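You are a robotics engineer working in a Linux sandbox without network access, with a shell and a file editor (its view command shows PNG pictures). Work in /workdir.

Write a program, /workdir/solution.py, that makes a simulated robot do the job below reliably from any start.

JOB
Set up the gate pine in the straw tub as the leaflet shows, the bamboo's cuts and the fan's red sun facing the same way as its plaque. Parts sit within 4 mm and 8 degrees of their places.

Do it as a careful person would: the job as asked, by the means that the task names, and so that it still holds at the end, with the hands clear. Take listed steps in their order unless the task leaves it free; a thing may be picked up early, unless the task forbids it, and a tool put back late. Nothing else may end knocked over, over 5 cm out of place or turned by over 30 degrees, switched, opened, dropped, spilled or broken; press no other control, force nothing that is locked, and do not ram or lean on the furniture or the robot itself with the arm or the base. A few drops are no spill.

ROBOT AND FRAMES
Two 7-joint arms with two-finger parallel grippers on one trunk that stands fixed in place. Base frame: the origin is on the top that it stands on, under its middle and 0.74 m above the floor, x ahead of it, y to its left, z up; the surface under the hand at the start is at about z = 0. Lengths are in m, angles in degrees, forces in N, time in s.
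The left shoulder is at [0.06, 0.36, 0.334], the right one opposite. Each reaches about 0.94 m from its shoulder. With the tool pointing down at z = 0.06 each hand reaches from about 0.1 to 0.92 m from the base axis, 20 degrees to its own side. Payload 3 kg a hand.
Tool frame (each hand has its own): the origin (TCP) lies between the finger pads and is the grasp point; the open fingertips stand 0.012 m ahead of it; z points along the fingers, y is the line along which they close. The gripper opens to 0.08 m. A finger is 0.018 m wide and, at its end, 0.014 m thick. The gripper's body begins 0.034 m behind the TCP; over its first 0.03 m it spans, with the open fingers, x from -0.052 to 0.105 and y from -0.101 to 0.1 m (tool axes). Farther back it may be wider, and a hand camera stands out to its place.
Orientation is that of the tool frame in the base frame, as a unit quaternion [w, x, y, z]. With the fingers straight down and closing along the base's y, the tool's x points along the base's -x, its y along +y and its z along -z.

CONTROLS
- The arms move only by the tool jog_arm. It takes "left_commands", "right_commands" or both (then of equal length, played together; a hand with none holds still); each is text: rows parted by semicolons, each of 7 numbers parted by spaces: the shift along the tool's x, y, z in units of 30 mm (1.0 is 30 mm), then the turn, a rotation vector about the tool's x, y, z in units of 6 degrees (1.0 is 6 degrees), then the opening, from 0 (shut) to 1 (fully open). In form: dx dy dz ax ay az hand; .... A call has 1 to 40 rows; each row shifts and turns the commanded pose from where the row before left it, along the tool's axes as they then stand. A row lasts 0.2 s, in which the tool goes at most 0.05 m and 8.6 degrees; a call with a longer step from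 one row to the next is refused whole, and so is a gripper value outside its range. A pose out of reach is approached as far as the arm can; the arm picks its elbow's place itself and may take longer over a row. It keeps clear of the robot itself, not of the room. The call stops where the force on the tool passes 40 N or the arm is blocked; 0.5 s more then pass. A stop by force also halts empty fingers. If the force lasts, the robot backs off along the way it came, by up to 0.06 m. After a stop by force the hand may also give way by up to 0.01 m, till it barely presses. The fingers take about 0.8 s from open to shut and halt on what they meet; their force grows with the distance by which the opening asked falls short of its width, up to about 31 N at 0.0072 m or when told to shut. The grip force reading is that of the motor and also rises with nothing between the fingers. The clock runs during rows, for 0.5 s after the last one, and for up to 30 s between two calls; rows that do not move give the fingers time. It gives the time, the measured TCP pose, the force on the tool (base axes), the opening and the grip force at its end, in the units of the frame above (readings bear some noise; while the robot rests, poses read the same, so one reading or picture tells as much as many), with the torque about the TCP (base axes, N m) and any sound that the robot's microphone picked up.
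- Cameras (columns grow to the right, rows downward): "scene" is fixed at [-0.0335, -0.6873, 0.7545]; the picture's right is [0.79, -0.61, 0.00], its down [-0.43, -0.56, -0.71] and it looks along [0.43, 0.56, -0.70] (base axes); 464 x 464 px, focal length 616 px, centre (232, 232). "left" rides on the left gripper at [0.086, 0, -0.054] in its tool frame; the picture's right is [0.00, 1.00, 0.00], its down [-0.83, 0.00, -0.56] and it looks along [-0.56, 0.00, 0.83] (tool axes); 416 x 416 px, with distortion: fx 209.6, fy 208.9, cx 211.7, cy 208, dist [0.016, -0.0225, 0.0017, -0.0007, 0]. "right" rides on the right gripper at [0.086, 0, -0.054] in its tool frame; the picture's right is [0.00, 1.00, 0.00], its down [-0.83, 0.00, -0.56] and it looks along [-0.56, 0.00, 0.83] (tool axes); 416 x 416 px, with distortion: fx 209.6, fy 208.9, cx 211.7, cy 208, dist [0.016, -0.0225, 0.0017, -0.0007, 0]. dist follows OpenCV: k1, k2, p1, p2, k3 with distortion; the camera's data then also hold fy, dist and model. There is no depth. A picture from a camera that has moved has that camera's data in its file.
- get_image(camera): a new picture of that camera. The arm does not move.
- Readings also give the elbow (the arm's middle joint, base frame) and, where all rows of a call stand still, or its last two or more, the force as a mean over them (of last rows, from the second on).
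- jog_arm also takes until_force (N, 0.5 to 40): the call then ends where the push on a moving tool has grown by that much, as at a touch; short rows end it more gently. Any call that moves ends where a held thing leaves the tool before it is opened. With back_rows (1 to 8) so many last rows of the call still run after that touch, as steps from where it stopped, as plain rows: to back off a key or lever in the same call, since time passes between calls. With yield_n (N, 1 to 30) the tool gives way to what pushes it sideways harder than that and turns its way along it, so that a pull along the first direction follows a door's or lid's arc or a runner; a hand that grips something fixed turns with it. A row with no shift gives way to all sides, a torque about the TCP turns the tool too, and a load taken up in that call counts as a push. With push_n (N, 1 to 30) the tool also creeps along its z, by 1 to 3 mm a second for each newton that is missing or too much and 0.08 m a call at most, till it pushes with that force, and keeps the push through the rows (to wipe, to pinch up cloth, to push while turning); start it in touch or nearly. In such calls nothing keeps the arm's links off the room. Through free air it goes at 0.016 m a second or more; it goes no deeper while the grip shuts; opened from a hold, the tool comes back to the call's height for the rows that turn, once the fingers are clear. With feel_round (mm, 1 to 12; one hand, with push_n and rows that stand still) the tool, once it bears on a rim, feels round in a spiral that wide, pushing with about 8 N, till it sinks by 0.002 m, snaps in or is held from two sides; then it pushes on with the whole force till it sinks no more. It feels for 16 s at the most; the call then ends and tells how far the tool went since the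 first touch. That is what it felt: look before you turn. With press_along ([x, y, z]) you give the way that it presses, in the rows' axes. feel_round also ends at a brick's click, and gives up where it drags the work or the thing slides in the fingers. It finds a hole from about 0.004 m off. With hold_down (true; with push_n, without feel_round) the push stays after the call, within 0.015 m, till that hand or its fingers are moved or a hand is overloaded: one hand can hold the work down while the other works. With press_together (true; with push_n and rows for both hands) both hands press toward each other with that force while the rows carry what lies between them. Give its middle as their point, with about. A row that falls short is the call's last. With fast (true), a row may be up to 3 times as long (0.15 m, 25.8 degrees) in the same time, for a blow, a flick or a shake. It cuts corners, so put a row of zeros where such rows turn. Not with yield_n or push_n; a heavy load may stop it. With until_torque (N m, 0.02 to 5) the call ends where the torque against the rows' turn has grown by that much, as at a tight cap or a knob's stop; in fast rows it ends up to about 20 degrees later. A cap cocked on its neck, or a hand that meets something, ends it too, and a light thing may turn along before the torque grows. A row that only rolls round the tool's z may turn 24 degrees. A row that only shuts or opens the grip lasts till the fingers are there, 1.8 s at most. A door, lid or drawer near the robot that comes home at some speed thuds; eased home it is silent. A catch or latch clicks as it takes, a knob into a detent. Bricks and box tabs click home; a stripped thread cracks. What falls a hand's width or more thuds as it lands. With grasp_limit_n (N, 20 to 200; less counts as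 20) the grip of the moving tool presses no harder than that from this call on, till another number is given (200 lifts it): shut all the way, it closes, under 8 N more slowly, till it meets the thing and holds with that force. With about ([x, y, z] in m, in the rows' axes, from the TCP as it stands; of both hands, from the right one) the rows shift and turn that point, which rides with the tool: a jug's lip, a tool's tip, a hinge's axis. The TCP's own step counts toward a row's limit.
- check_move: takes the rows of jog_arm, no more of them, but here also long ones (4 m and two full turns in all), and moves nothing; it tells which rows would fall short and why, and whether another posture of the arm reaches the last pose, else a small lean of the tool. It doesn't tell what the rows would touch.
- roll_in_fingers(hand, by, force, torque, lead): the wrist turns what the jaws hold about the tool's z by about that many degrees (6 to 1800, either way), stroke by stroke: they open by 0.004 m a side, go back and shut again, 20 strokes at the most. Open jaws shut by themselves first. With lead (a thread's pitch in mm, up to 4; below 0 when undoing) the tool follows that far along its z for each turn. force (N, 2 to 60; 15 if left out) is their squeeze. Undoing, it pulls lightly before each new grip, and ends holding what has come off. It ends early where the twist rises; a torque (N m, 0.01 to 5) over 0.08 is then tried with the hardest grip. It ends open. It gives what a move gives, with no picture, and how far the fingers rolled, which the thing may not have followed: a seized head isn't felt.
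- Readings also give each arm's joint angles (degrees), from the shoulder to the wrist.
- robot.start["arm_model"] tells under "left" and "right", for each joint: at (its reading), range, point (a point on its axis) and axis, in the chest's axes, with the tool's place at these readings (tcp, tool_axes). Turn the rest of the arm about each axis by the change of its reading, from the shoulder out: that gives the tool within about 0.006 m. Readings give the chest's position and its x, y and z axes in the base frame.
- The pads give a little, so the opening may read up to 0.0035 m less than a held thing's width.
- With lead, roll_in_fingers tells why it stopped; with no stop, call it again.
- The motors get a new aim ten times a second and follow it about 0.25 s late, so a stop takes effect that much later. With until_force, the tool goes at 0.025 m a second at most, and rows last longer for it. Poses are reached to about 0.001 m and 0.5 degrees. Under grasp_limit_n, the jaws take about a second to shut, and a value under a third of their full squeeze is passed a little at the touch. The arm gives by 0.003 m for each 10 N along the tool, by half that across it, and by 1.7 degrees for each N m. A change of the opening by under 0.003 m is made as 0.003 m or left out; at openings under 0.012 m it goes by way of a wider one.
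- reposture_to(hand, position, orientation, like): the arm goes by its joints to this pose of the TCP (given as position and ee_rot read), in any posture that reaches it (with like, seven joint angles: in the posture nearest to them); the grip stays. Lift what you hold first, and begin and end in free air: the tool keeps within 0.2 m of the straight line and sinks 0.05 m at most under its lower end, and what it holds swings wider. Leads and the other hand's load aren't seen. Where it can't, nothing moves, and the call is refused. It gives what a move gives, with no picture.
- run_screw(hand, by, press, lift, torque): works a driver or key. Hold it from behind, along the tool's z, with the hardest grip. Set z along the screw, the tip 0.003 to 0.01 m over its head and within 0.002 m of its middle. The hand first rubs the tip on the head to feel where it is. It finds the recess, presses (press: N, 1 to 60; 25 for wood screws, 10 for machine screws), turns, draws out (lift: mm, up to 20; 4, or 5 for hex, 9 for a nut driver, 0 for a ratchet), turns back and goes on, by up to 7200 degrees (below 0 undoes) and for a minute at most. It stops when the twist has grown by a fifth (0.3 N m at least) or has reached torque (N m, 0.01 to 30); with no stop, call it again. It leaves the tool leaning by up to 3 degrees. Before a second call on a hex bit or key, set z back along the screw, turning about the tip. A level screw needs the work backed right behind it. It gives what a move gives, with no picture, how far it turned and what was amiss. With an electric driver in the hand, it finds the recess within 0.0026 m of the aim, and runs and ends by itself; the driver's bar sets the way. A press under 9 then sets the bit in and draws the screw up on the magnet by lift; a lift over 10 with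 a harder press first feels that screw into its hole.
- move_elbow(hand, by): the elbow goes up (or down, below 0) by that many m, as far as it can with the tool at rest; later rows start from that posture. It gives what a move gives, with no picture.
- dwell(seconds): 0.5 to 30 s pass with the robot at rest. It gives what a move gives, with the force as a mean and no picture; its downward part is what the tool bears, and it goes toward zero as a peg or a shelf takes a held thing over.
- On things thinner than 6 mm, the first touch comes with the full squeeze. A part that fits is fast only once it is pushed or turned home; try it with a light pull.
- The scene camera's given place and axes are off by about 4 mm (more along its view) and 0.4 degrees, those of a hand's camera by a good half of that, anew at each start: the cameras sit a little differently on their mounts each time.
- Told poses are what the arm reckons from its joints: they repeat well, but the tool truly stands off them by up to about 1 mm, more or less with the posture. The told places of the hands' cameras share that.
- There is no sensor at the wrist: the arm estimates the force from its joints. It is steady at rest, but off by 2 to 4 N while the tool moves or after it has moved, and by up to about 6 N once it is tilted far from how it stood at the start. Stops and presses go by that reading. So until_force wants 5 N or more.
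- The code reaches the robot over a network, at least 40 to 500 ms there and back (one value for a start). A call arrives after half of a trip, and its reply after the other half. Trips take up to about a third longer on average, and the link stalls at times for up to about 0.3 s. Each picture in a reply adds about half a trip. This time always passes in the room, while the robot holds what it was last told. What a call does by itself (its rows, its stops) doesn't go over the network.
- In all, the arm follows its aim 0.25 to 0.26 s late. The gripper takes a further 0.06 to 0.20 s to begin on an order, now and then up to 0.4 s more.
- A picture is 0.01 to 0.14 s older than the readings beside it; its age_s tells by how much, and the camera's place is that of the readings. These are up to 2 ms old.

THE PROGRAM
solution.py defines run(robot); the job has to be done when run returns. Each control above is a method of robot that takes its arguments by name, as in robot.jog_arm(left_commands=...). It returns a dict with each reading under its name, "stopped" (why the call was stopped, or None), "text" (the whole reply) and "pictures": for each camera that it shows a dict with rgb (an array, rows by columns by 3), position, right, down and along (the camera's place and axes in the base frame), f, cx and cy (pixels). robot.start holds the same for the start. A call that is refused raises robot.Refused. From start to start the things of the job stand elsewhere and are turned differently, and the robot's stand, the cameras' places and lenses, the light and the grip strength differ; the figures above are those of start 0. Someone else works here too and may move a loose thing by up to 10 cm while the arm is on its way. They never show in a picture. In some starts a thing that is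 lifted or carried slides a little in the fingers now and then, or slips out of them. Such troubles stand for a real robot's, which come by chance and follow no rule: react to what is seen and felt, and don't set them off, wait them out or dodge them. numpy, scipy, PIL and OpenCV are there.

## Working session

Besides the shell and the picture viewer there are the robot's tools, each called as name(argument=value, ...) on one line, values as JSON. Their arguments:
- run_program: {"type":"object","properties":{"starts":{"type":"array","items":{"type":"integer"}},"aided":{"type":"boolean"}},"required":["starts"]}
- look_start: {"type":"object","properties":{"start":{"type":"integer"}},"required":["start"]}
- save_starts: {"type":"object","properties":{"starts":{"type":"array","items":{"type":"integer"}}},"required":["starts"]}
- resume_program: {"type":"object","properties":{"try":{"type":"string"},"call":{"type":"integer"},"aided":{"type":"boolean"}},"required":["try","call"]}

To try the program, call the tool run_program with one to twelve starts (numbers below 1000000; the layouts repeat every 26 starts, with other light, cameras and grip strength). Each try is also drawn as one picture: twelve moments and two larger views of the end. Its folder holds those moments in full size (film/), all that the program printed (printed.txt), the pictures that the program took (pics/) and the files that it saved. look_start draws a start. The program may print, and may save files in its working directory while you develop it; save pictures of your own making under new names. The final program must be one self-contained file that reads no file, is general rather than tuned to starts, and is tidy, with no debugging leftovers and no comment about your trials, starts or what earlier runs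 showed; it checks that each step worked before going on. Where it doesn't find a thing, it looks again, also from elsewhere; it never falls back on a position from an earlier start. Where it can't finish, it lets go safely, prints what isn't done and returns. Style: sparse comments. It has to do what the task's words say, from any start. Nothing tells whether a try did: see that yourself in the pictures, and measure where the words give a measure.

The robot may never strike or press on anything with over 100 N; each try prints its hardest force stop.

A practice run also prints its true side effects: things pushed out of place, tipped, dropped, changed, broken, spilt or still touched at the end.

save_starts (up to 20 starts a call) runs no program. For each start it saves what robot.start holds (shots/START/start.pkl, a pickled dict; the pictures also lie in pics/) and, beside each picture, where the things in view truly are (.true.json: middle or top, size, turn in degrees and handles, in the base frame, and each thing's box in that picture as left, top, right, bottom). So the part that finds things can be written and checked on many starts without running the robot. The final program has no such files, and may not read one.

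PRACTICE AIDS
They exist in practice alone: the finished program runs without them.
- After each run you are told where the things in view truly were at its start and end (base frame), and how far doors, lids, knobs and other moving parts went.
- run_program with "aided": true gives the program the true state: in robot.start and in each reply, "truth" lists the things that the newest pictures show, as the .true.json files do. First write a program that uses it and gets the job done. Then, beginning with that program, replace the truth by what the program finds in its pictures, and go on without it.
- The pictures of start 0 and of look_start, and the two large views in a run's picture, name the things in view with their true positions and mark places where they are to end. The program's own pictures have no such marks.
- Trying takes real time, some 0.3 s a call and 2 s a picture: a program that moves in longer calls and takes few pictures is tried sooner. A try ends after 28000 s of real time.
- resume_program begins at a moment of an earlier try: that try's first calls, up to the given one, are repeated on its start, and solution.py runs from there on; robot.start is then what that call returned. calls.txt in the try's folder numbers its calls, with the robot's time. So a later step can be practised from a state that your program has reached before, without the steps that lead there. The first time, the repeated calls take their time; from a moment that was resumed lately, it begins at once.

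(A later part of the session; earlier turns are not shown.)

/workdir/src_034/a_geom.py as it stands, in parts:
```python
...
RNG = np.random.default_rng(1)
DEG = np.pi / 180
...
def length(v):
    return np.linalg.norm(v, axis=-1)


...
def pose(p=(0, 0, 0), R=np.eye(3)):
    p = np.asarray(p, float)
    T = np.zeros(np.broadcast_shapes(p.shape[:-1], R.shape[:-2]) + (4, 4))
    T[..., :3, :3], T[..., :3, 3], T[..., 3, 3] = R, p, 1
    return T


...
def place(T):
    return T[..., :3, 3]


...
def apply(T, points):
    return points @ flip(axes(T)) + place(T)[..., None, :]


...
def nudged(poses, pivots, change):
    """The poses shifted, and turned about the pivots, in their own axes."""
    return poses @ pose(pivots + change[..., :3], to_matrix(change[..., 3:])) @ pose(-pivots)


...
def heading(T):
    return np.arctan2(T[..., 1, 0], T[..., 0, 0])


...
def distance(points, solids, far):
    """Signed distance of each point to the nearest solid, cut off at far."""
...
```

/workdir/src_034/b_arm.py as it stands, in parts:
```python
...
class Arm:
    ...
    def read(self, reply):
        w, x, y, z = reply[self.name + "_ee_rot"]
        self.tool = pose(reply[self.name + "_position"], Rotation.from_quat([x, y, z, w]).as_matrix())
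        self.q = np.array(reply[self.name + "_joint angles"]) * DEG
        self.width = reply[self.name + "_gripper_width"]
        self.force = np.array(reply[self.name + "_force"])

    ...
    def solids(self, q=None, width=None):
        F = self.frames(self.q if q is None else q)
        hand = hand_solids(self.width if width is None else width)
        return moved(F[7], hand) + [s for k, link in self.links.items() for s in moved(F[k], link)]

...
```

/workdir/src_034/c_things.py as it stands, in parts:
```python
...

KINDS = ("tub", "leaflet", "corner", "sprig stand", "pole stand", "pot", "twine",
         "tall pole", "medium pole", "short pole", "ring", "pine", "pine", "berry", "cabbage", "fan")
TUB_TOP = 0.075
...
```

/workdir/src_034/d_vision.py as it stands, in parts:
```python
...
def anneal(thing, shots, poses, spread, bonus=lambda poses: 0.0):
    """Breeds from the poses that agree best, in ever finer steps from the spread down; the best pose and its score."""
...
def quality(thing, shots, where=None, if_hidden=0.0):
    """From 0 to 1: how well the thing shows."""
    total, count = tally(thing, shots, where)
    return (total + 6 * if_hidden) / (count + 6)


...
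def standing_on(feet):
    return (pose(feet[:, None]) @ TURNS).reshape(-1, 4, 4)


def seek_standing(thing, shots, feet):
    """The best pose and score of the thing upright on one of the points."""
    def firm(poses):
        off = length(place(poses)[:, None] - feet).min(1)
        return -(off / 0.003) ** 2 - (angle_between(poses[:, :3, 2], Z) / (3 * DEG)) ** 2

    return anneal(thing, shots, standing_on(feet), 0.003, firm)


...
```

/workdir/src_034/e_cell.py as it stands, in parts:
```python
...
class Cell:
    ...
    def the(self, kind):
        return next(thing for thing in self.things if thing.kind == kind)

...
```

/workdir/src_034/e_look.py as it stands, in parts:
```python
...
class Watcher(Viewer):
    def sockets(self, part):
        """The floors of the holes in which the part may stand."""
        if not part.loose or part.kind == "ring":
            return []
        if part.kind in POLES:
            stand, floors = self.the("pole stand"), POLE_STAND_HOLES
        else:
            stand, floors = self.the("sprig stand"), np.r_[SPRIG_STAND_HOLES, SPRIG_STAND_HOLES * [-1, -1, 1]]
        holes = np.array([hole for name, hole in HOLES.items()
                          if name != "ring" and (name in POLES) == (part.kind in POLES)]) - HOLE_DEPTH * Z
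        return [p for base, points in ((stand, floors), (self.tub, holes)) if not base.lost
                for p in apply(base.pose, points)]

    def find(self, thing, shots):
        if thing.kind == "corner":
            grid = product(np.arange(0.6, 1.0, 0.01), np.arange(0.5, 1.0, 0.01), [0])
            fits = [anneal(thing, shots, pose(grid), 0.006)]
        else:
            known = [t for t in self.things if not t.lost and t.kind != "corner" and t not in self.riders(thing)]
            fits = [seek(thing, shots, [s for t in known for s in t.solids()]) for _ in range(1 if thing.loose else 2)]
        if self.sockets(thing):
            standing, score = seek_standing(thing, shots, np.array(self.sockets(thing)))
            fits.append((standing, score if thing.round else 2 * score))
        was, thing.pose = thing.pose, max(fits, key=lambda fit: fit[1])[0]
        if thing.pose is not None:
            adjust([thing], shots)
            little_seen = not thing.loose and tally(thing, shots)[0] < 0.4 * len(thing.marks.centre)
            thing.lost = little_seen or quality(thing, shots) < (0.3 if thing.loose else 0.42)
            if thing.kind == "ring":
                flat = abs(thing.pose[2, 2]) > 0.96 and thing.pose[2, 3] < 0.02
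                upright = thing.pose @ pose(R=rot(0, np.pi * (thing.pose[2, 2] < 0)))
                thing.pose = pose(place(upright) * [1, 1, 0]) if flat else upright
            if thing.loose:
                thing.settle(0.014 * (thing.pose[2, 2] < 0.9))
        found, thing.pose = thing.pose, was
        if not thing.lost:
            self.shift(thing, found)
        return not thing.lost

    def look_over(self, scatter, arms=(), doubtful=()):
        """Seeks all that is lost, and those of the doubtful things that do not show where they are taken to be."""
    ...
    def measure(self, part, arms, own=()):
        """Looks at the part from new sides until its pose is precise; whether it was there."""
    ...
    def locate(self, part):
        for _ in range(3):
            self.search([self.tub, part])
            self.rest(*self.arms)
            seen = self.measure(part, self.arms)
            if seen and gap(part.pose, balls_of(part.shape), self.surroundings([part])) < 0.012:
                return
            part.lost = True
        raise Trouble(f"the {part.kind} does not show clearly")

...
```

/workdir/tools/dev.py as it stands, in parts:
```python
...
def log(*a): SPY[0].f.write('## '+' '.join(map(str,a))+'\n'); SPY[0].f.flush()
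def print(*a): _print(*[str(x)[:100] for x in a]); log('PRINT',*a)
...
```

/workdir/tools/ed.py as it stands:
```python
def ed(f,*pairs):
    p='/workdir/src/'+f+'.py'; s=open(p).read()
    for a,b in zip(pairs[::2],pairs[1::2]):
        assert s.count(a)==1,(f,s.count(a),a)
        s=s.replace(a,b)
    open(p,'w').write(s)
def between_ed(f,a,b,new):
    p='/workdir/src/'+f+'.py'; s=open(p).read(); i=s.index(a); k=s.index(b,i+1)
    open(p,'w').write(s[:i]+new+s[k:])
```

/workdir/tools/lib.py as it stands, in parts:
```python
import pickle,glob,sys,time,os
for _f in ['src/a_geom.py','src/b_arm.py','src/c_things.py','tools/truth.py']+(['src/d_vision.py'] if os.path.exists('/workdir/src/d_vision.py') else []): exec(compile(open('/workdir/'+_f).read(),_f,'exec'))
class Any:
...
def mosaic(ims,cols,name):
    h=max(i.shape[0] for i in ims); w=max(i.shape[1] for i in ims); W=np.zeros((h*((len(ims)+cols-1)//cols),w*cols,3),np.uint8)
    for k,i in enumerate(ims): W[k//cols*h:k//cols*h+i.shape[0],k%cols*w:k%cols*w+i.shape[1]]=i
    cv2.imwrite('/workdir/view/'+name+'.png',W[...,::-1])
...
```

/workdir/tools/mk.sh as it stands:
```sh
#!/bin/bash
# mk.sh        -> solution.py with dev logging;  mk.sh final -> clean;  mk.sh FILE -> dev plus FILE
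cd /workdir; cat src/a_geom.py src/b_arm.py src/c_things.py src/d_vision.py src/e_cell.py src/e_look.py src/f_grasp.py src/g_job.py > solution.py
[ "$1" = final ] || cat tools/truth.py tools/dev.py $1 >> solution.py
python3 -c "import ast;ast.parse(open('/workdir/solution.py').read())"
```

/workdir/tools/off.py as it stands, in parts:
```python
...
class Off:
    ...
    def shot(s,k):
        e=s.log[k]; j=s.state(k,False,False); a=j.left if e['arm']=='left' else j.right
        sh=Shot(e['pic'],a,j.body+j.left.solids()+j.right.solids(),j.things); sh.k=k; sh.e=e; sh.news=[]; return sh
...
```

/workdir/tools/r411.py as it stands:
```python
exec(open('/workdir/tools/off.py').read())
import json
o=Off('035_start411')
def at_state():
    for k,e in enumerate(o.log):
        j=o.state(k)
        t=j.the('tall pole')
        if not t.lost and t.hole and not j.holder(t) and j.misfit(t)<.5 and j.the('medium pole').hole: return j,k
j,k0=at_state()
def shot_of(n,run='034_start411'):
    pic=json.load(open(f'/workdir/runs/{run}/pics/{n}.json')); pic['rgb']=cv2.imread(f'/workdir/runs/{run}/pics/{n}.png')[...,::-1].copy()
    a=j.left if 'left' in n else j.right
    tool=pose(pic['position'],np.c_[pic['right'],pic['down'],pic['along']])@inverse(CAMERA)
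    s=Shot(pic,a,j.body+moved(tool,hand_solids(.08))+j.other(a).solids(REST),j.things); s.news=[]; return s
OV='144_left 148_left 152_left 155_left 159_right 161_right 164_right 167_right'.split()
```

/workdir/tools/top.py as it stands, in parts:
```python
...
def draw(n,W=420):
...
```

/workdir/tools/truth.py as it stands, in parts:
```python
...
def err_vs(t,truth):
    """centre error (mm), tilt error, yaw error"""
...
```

View /workdir/view/r411.png

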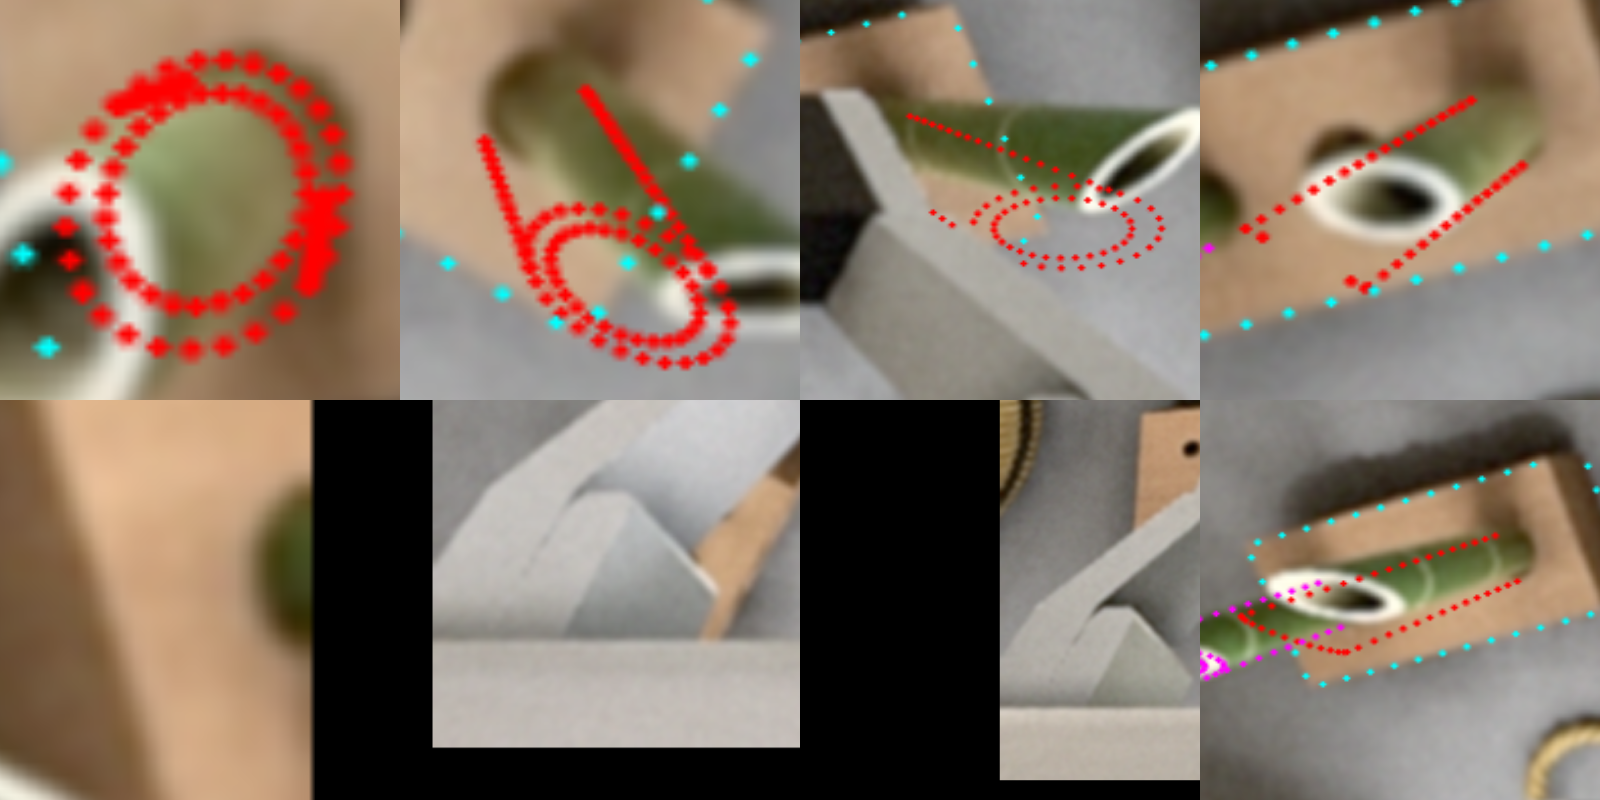

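```bash
cd /workdir; cat > /tmp/e.py <<'E'
exec(open('/workdir/tools/ed.py').read())
ed('e_look','''    def sockets(self, part):
        """The floors of the holes in which the part may stand."""''','''    def taken(self, points, part, depth):
        """Which of the points lie deeper than this inside some other part."""
        others = [t for t in self.things if t.loose and not t.lost and t is not part]
        return distance(points, [s for t in others for s in t.solids()], 0.01) < -depth

    def mistaken(self, part):
        """Whether the part is taken to be just where another one is."""
        return self.taken(apply(part.pose, part.token[None]), part, 0.009)[0]

    def sockets(self, part):
        """The floors of the free holes in which the part may stand."""''',
'''                for p in apply(base.pose, points)]
''','''                for p in apply(base.pose, points) if not self.taken(p[None] + 0.025 * Z, part, 0)[0]]
''',
'''            thing.lost = little_seen or quality(thing, shots) < (0.3 if thing.loose else 0.42)
''','''            thing.lost = little_seen or self.mistaken(thing) or quality(thing, shots) < (0.3 if thing.loose else 0.42)
''',
'''            seen = self.measure(part, self.arms)
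''','''            seen = self.measure(part, self.arms) and not self.mistaken(part)
''')
ed('d_vision','''    """The best pose and score of the thing upright on one of the points."""''','''    """The best pose and score of the thing on one of the points, upright or leaning a little."""''',
'''    return anneal(thing, shots, standing_on(feet), 0.003, firm)
''','''    leans = RNG.normal(size=(1500, 6)) * [0, 0, 0, 0.1, 0.1, 0]
    leaning = nudged(RNG.choice(standing_on(feet), len(leans)), 0.015 * Z, leans)
    return anneal(thing, shots, np.vstack([standing_on(feet), leaning]), 0.003, firm)
''')
E
python3 /tmp/e.py; grep -n "def distance" -A22 src/a_geom.py; grep -n "def nudged" -A8 src/a_geom.py
cat > /tmp/t.py <<'E'
exec(open('/workdir/tools/r411.py').read())
m=j.the('medium pole'); p0=m.pose
S=[shot_of(n) for n in OV]
m.lost=True
print(np.round(j.sockets(m),3))
for r in range(8):
    m.lost=True; m.pose=p0
    t=time.time();b=seek_standing(m,S,np.array(j.sockets(m))); t=time.time()-t
    ok=j.find(m,S)
    print(round(t,1),place(b[0]).round(3),round(b[1]),ok,apply(m.pose,m.token[None])[0].round(3),round(np.arccos(m.pose[2,2])/DEG,1),round(heading(m.pose)/DEG),quality(m,S))
st=j.the('pole stand'); sp=j.the('short pole')
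mosaic([draw(s,[(m,m.pose,(255,0,0))],crop=400) for s in S],4,'r411')
E
python3 /tmp/t.py
```

```text
189:def distance(points, solids, far):
190-    """Signed distance of each point to the nearest solid, cut off at far."""
191-    flat = np.ascontiguousarray(points.reshape(-1, 3).T, np.float32)
192-    out = np.full(flat.shape[1], far, np.float32)
193-    low, high = flat.min(1, initial=np.inf), flat.max(1, initial=-np.inf)
194-    for s in solids:
195-        centre, reach = place(s.pose), abs(axes(s.pose)) @ s.half + far
196-        a, b = (centre - reach).astype(np.float32), (centre + reach).astype(np.float32)
197-        if (a > high).any() or (b < low).any():
198-            continue
199-        near = np.flatnonzero((flat[2] < b[2]) & (flat[2] > a[2]) & (flat[1] < b[1])
200-                              & (flat[1] > a[1]) & (flat[0] < b[0]) & (flat[0] > a[0]))
201-        out[near] = np.minimum(out[near], solid_distance(s, axes(s.pose).T @ (flat[:, near] - centre[:, None])))
202-    return out.reshape(points.shape[:-1])
203-
204-
205-def gap(T, balls, solids):
206-    """Least room, up to 0.05, between balls that ride on the poses T and the solids."""
207-    out = 0.05
208-    for some in (balls[balls[:, 3] <= 0.013], balls[balls[:, 3] > 0.013]):
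209-        if len(some):
210-            room = distance(apply(T, some[:, :3]), solids, some[:, 3].max() + 0.05) - some[:, 3]
211-            out = np.minimum(out, room.min(-1))
99:def nudged(poses, pivots, change):
100-    """The poses shifted, and turned about the pivots, in their own axes."""
101-    return poses @ pose(pivots + change[..., :3], to_matrix(change[..., 3:])) @ pose(-pivots)
102-
103-
104-def angle_between(a, b):
105-    return np.arccos(np.clip((unit(a) * unit(b)).sum(-1), -1, 1))
106-
107-
[[ 0.333  0.282  0.008]
 [ 0.348  0.229  0.008]
 [ 0.34   0.008  0.03 ]
 [ 0.34  -0.026  0.03 ]]
2.0 [0.351 0.226 0.008] 43 True [0.357 0.217 0.109] 7.3 -69 0.4611434236578985
1.8 [0.35  0.228 0.009] 50 True [0.357 0.216 0.109] 7.1 -69 0.46044893877221904
1.8 [0.351 0.226 0.008] 50 True [0.357 0.216 0.109] 7.1 -69 0.4606981889917216
1.7 [0.351 0.226 0.009] 50 True [0.357 0.216 0.109] 7.1 -69 0.46060926104904315
1.6 [0.351 0.226 0.008] 50 True [0.357 0.216 0.109] 7.1 -69 0.4607463451700473
1.6 [0.351 0.227 0.009] 49 True [0.357 0.216 0.109] 7.1 -69 0.46085270172959075
1.7 [0.35  0.225 0.008] 49 True [0.357 0.216 0.109] 7.1 -69 0.46066018200795583
1.6 [0.349 0.23  0.009] 49 True [0.357 0.216 0.109] 7.1 -69 0.4605985169016987
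```

View /workdir/view/r411.png

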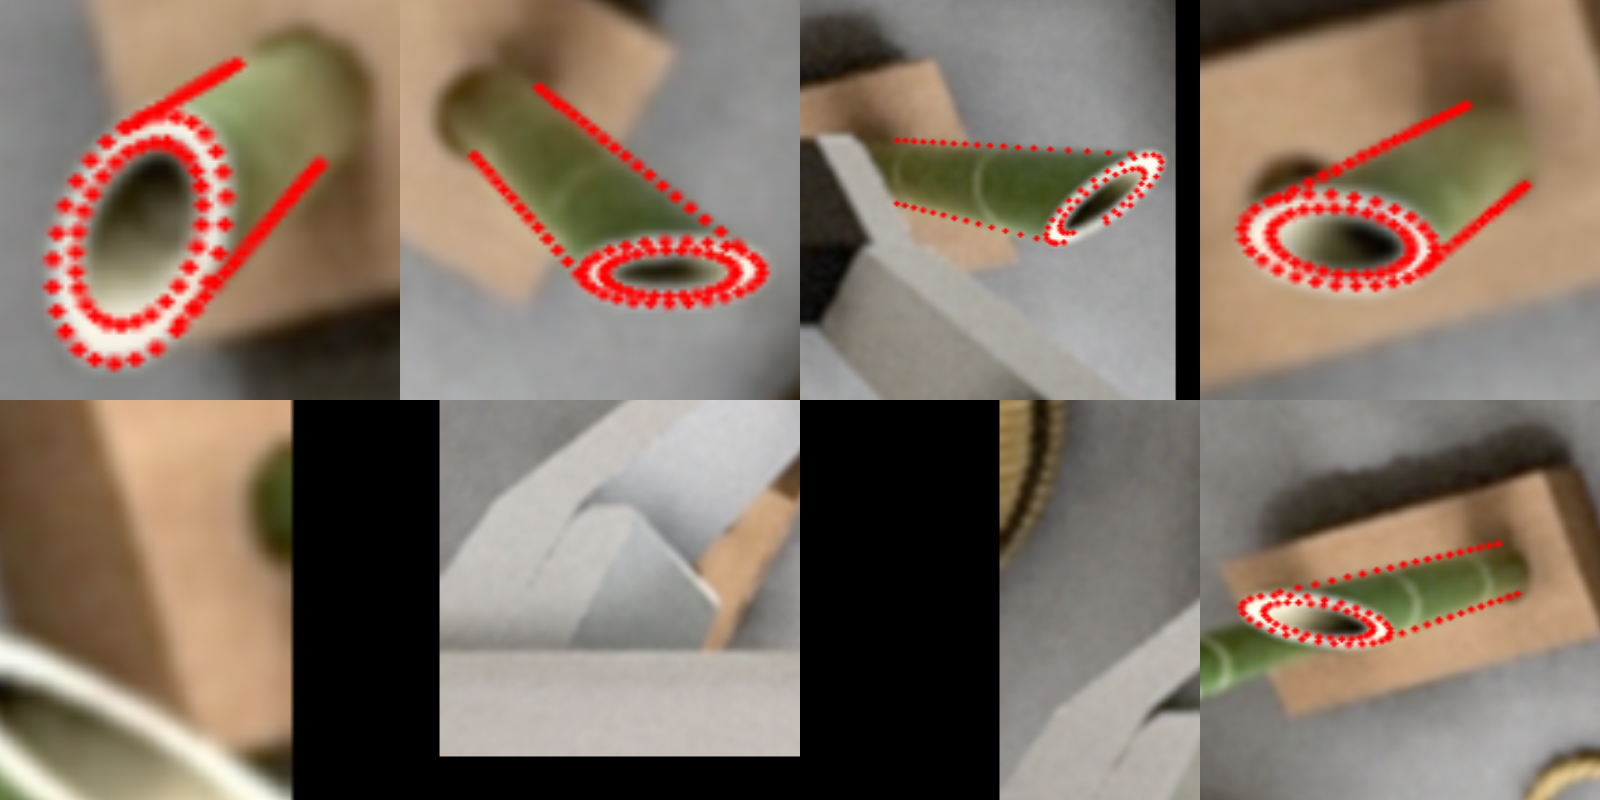

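```bash
cd /workdir; cat > /tmp/e.py <<'E'
exec(open('/workdir/tools/ed.py').read())
ed('e_look','''        return self.taken(apply(part.pose, part.token[None]), part, 0.009)[0]
''','''        return part.loose and self.taken(apply(part.pose, part.token[None]), part, 0.009)[0]
''')
E
python3 /tmp/e.py; ls tools; ls runs | sed 's/_start.*//' | uniq -c | tail -12; cat tools/dev.py | head -90; cat tools/g.sh; df -h /workdir | tail -1
```

```text
base.py
bench.py
bench2.py
bench3.py
bench4.py
bench5.py
bench6.py
bench7.py
bench8.py
bench9.py
cam.py
collect.py
dbg1.py
dev.py
ed.py
exp1.py
exp2.py
exp3.py
fake.py
fakerun.py
fits.py
g.sh
gather.py
lib.py
mk.sh
mos.py
off.py
only_survey.py
r411.py
spy.py
st.sh
stub.py
study.py
study2.py
sum.py
top.py
truth.py
two.sh
      4 024
      8 025
     12 026
     12 027
     12 028
     12 029
     12 030
      1 031
     12 032
     12 033
     12 034
      3 035


# ================================================================ dev only
import pickle, time
LOG=[]; _print=print
class Spy:
    def __init__(s,r): s.r=r; s.start=r.start; s.Refused=r.Refused; s.f=open('spy.txt','w'); s.n=0; s.now=None; s.truth=merge_truth([],r.start.get('truth')); s.t=0
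    def __getattr__(s,name):
        def call(**k):
            short={a:(v if not isinstance(v,str) or len(v)<60 else '%d rows'%(v.count(';')+1)) for a,v in k.items() if a not in('position','orientation')}
            if 'like' in short: short['like']=np.round(short['like']).astype(int).tolist()
            try: r=getattr(s.r,name)(**k)
            except s.Refused as e: s.f.write(f'- {name} {short} REFUSED {e}\n'); raise
            s.n+=1; h=k.get('hand') or ('left' if 'left_commands' in k else 'right')
            if name=='get_image':
                s.pic=r['pictures'][k['camera']]; s.now=r.get('truth'); more='shot %d'%len(LOG)
                for t in s.now or []:
                    o=[x for x in s.truth if x['name']==t['name']]
                    if o and t['name'] in NAMES and NAMES[t['name']]!=STATE['part'] and min(length(np.array(x['centre'])-t['centre']) for x in o)>.004 and (t['name']!='pine sprig' or len(o)>1):
                        s.f.write(f"## MOVED {t['name']} {o[0]['centre']} {o[0]['yaw']} -> {t['centre']} {t['yaw']} {t['tilt']}\n")
                s.truth=merge_truth(s.truth,s.now)
            else:
                s.t=r['time_s']; more=f"t={r['time_s']} p={r[h+'_position']} q={np.round(r[h+'_joint angles']).astype(int).tolist()} w={r[h+'_gripper_width']} F={r[h+'_force']} {r.get('sound') or ''} {(r['stopped'] or '')[:110]}"
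                more+=' '.join(str(v)[:120] for a,v in r.items() if 'out of reach' in a or 'sound' in a or 'heard' in a)
            s.f.write(f'{s.n} {name} {short} {more}\n'+('## FEEL '+str(r['stopped'])[28:90]+'\n' if 'feel_round' in k else '')); s.f.flush(); return r
        return call
SPY=[]; STATE={'part':None,'tag':[]}
def log(*a): SPY[0].f.write('## '+' '.join(map(str,a))+'\n'); SPY[0].f.flush()
def print(*a): _print(*[str(x)[:100] for x in a]); log('PRINT',*a)
def err(t,truth=None):
    e=err_vs(t,truth or SPY[0].now or []) if t.pose is not None else None
    return '?' if e is None else f"e{e[0].round(1).tolist()} t{e[1]:.1f} y{e[2]:.1f}"+(' !!!' if length(e[0])>5 or abs(e[1])>4 or abs(e[2])>4 and t.pose[2,2]>.9 else '')
def wrap_method(name,after=None,before=None):
    f=getattr(Job,name)
    def g(self,*a,**k):
        if before: before(self,*a,**k)
        STATE['tag'].append(name); t=time.process_time()
        try: r=f(self,*a,**k)
        finally: STATE['tag'].pop()
        STATE['cpu']=time.process_time()-t
        if after: after(self,r,*a,**k)
        return r
    setattr(Job,name,g)
def _pre_snap(c,arm): STATE['things']=[(t.kind,t.pose,t.lost,[a.name for a in c.arms if a.held is t],t.hole) for t in c.things]
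def _snap(c,shot,arm):
    shot.k=len(LOG); pic=dict(SPY[0].pic); pic['rgb']=cv2.imencode('.png',pic['rgb'])[1]
    LOG.append(dict(tag='/'.join(STATE['tag']),part=STATE['part'],arm=arm.name,pic=pic,truth=list(SPY[0].truth),now=SPY[0].now,tool={a.name:a.tool for a in c.arms},q={a.name:a.q for a in c.arms},width={a.name:a.width for a in c.arms},eye={a.name:a.eye for a in c.arms},things=STATE['things']))
    for t in shot.news: log('NEWS',t.kind,err(t))
wrap_method('snap',_snap,_pre_snap)
_adjust=adjust
def adjust(*a,**k):
    STATE['doubt']=r=_adjust(*a,**k); return r
def _fit(c,r,part,shots):
    d=np.sqrt(np.diag(STATE['doubt'][0]))
    log('fit',part.kind,[s.k for s in shots],'ok' if r else 'NO','q',[round(float(quality(part,[s])),2) for s in shots],'sd',(d[:3]*1000).round(2).tolist(),round(d[5]/DEG,1),err(part),'tub',err(c.tub) if len(STATE['doubt'])>1 else '')
wrap_method('fit',_fit)
wrap_method('find',lambda c,r,t,shots: log('find',t.kind,'LOST' if t.lost else 'q%.2f'%quality(t,shots),place(t.pose).round(3) if t.kind=='corner' and not t.lost else err(t,SPY[0].truth)))
wrap_method('sort_poles',lambda c,r,shots: log('poles',[err(c.the(k),SPY[0].truth) for k in POLES]))
wrap_method('calibrate',lambda c,r: log('calibrated',err(c.tub),[(place(a.eye)*1000).round(1).tolist() for a in c.arms]))
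def _way(w): return w and f"{w.arm.name} price {w.price:.1f} at {np.round(place(w.grip)*1000).tolist()} lean {np.arccos(np.clip(-w.grip[2,2],-1,1))/DEG:.0f} w{w.width*1000:.0f}"
wrap_method('plan_pick',lambda c,r,p: log('plan_pick',p.kind,p.hole,_way(r),'cpu %.0f'%STATE['cpu']))
wrap_method('plan_place',lambda c,r,a,*t: log('plan_place',_way(r),'again' if t else ''))
wrap_method('plan_handover',lambda c,r,a: log('plan_handover',r and (_way(r.way),round(r.price,1)),'cpu %.0f'%STATE['cpu']))
wrap_method('plan_nudge',lambda c,r,p,sh: log('plan_nudge','short %.1f'%(sh*1000),r and (r.arm.name,round(r.price,1)),((place(p.pose)-place(c.seat(p)))*1000).round(1)))
wrap_method('plan_room',lambda c,r,p,t: log('SHOVE',r[0] and (r[0].kind,r[1].arm.name,round(r[1].price,1),place(r[1].track[1]).round(3),(place(r[1].track[3])-place(r[1].track[1])).round(3))))
wrap_method('snugly',lambda c,r,f,p,d: c.leeway<1 and log('SNUG',getattr(p,'kind',None) or p.name,round(r.price,1)))
wrap_method('gauge',lambda c,r,a: log('gauge %.1f'%(r*1000)))
wrap_method('slippage',lambda c,r,a: log('slippage %.1f'%(r*1000),err(a.held)))
wrap_method('misfit',lambda c,r,p: r<5 and log('misfit',p.kind,'%.2f'%r,(place(inverse(c.seat(p))@p.pose)*1000).round(1),round(heading(inverse(c.seat(p))@p.pose)/DEG,1)))
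def _install(c,p,*a): STATE['part']=p.kind; log('=====',p.kind,p.hole,'t=%.0f'%SPY[0].t)
wrap_method('install',None,_install)
wrap_method('within_a_jog',lambda c,r,a,t: r or log('NOJOG'))
for _n in('locate','confirm','insert','hand_over','nudge','put_down','fetch','overview','survey','carry_on'): wrap_method(_n,None,(lambda n:lambda c,*a:n in('insert','hand_over','nudge','put_down','overview') and log(n))(_n))
_run=run
def run(robot):
    SPY[:]=[Spy(robot)]; t=time.time()
    try: _run(SPY[0])
    finally:
        log('END real %.0f cpu %.0f pics %d'%(time.time()-t,time.process_time(),len(LOG))); pickle.dump(dict(log=LOG,start=robot.start),open('data.pkl','wb'))
wrap_method('resurvey',None,lambda c: log('PRINT resurvey'))
#!/bin/bash
# g.sh RUNPREFIX: the notable lines of each try
for d in /workdir/runs/$1*; do echo "--- $(basename $d) $(grep '^## END' $d/spy.txt | cut -c8-)"; grep "^##" $d/spy.txt | cut -c4- | uniq -c | sed 's/^ *1 //' | awk '/^=====/{h=$0;next} /!!!/&&!/^poles|^find (pot|twine|ring|.* pole)/||/PRINT|LOST|MOVED|put_down|FEEL|NOJOG|SHOVE|SNUG/||/^gauge/&&$2>8||/^misfit/&&$(NF-4)>0.55&&0{if(h){print h;h=""};print}' | cut -c1-${2:-150}; done
/dev/vda        252G   14G   68G  17% /
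```

```bash
cd /workdir; cat > /tmp/b.py <<'E'
exec(open('/workdir/tools/off.py').read())
for d in sorted(glob.glob('/workdir/runs/033_*'))[int(sys.argv[1])::2]:
    o=Off(d.split('/')[-1]); j=o.job
    ks=[k for k,e in enumerate(o.log[:8]) if 'overview' in e['tag']]
    S=[o.shot(k) for k in ks]; j.overview=lambda s:S
    t=time.time(); j.look_over(0,j.arms); tr=o.log[ks[-1]]['truth']; out=[]
    for x in j.things:
        if x.kind in('corner','pot','twine'): continue
        e=None if x.lost else err_vs(x,tr)
        if x.lost: out.append(x.kind+' LOST')
        elif length(e[0])>5 or abs(e[1])>5: out.append(f'{x.kind} {(e[0]).round()} t{e[1]:.0f}')
    print(d[-12:],round(time.time()-t),out,flush=True)
E
export OMP_NUM_THREADS=1; python3 /tmp/b.py 0 & python3 /tmp/b.py 1; wait
```

```text
033_start264 106 []
033_start261 108 []
033_start276 104 []
033_start265 104 []
033_start277 105 []
033_start278 107 []
033_start280 105 []
033_start284 105 []
033_start285 91 []
033_start287 104 []
Still running in the background as job /tmp/bash_jobs.1000/a71111dca0bc (pid 13758).
```

```bash
cd /workdir; cat /tmp/bash_jobs.1000/a71111dca0bc/stdout | tail -3; tools/mk.sh
```

```text
033_start287 104 []
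033_start302 106 []
033_start306 107 []
```

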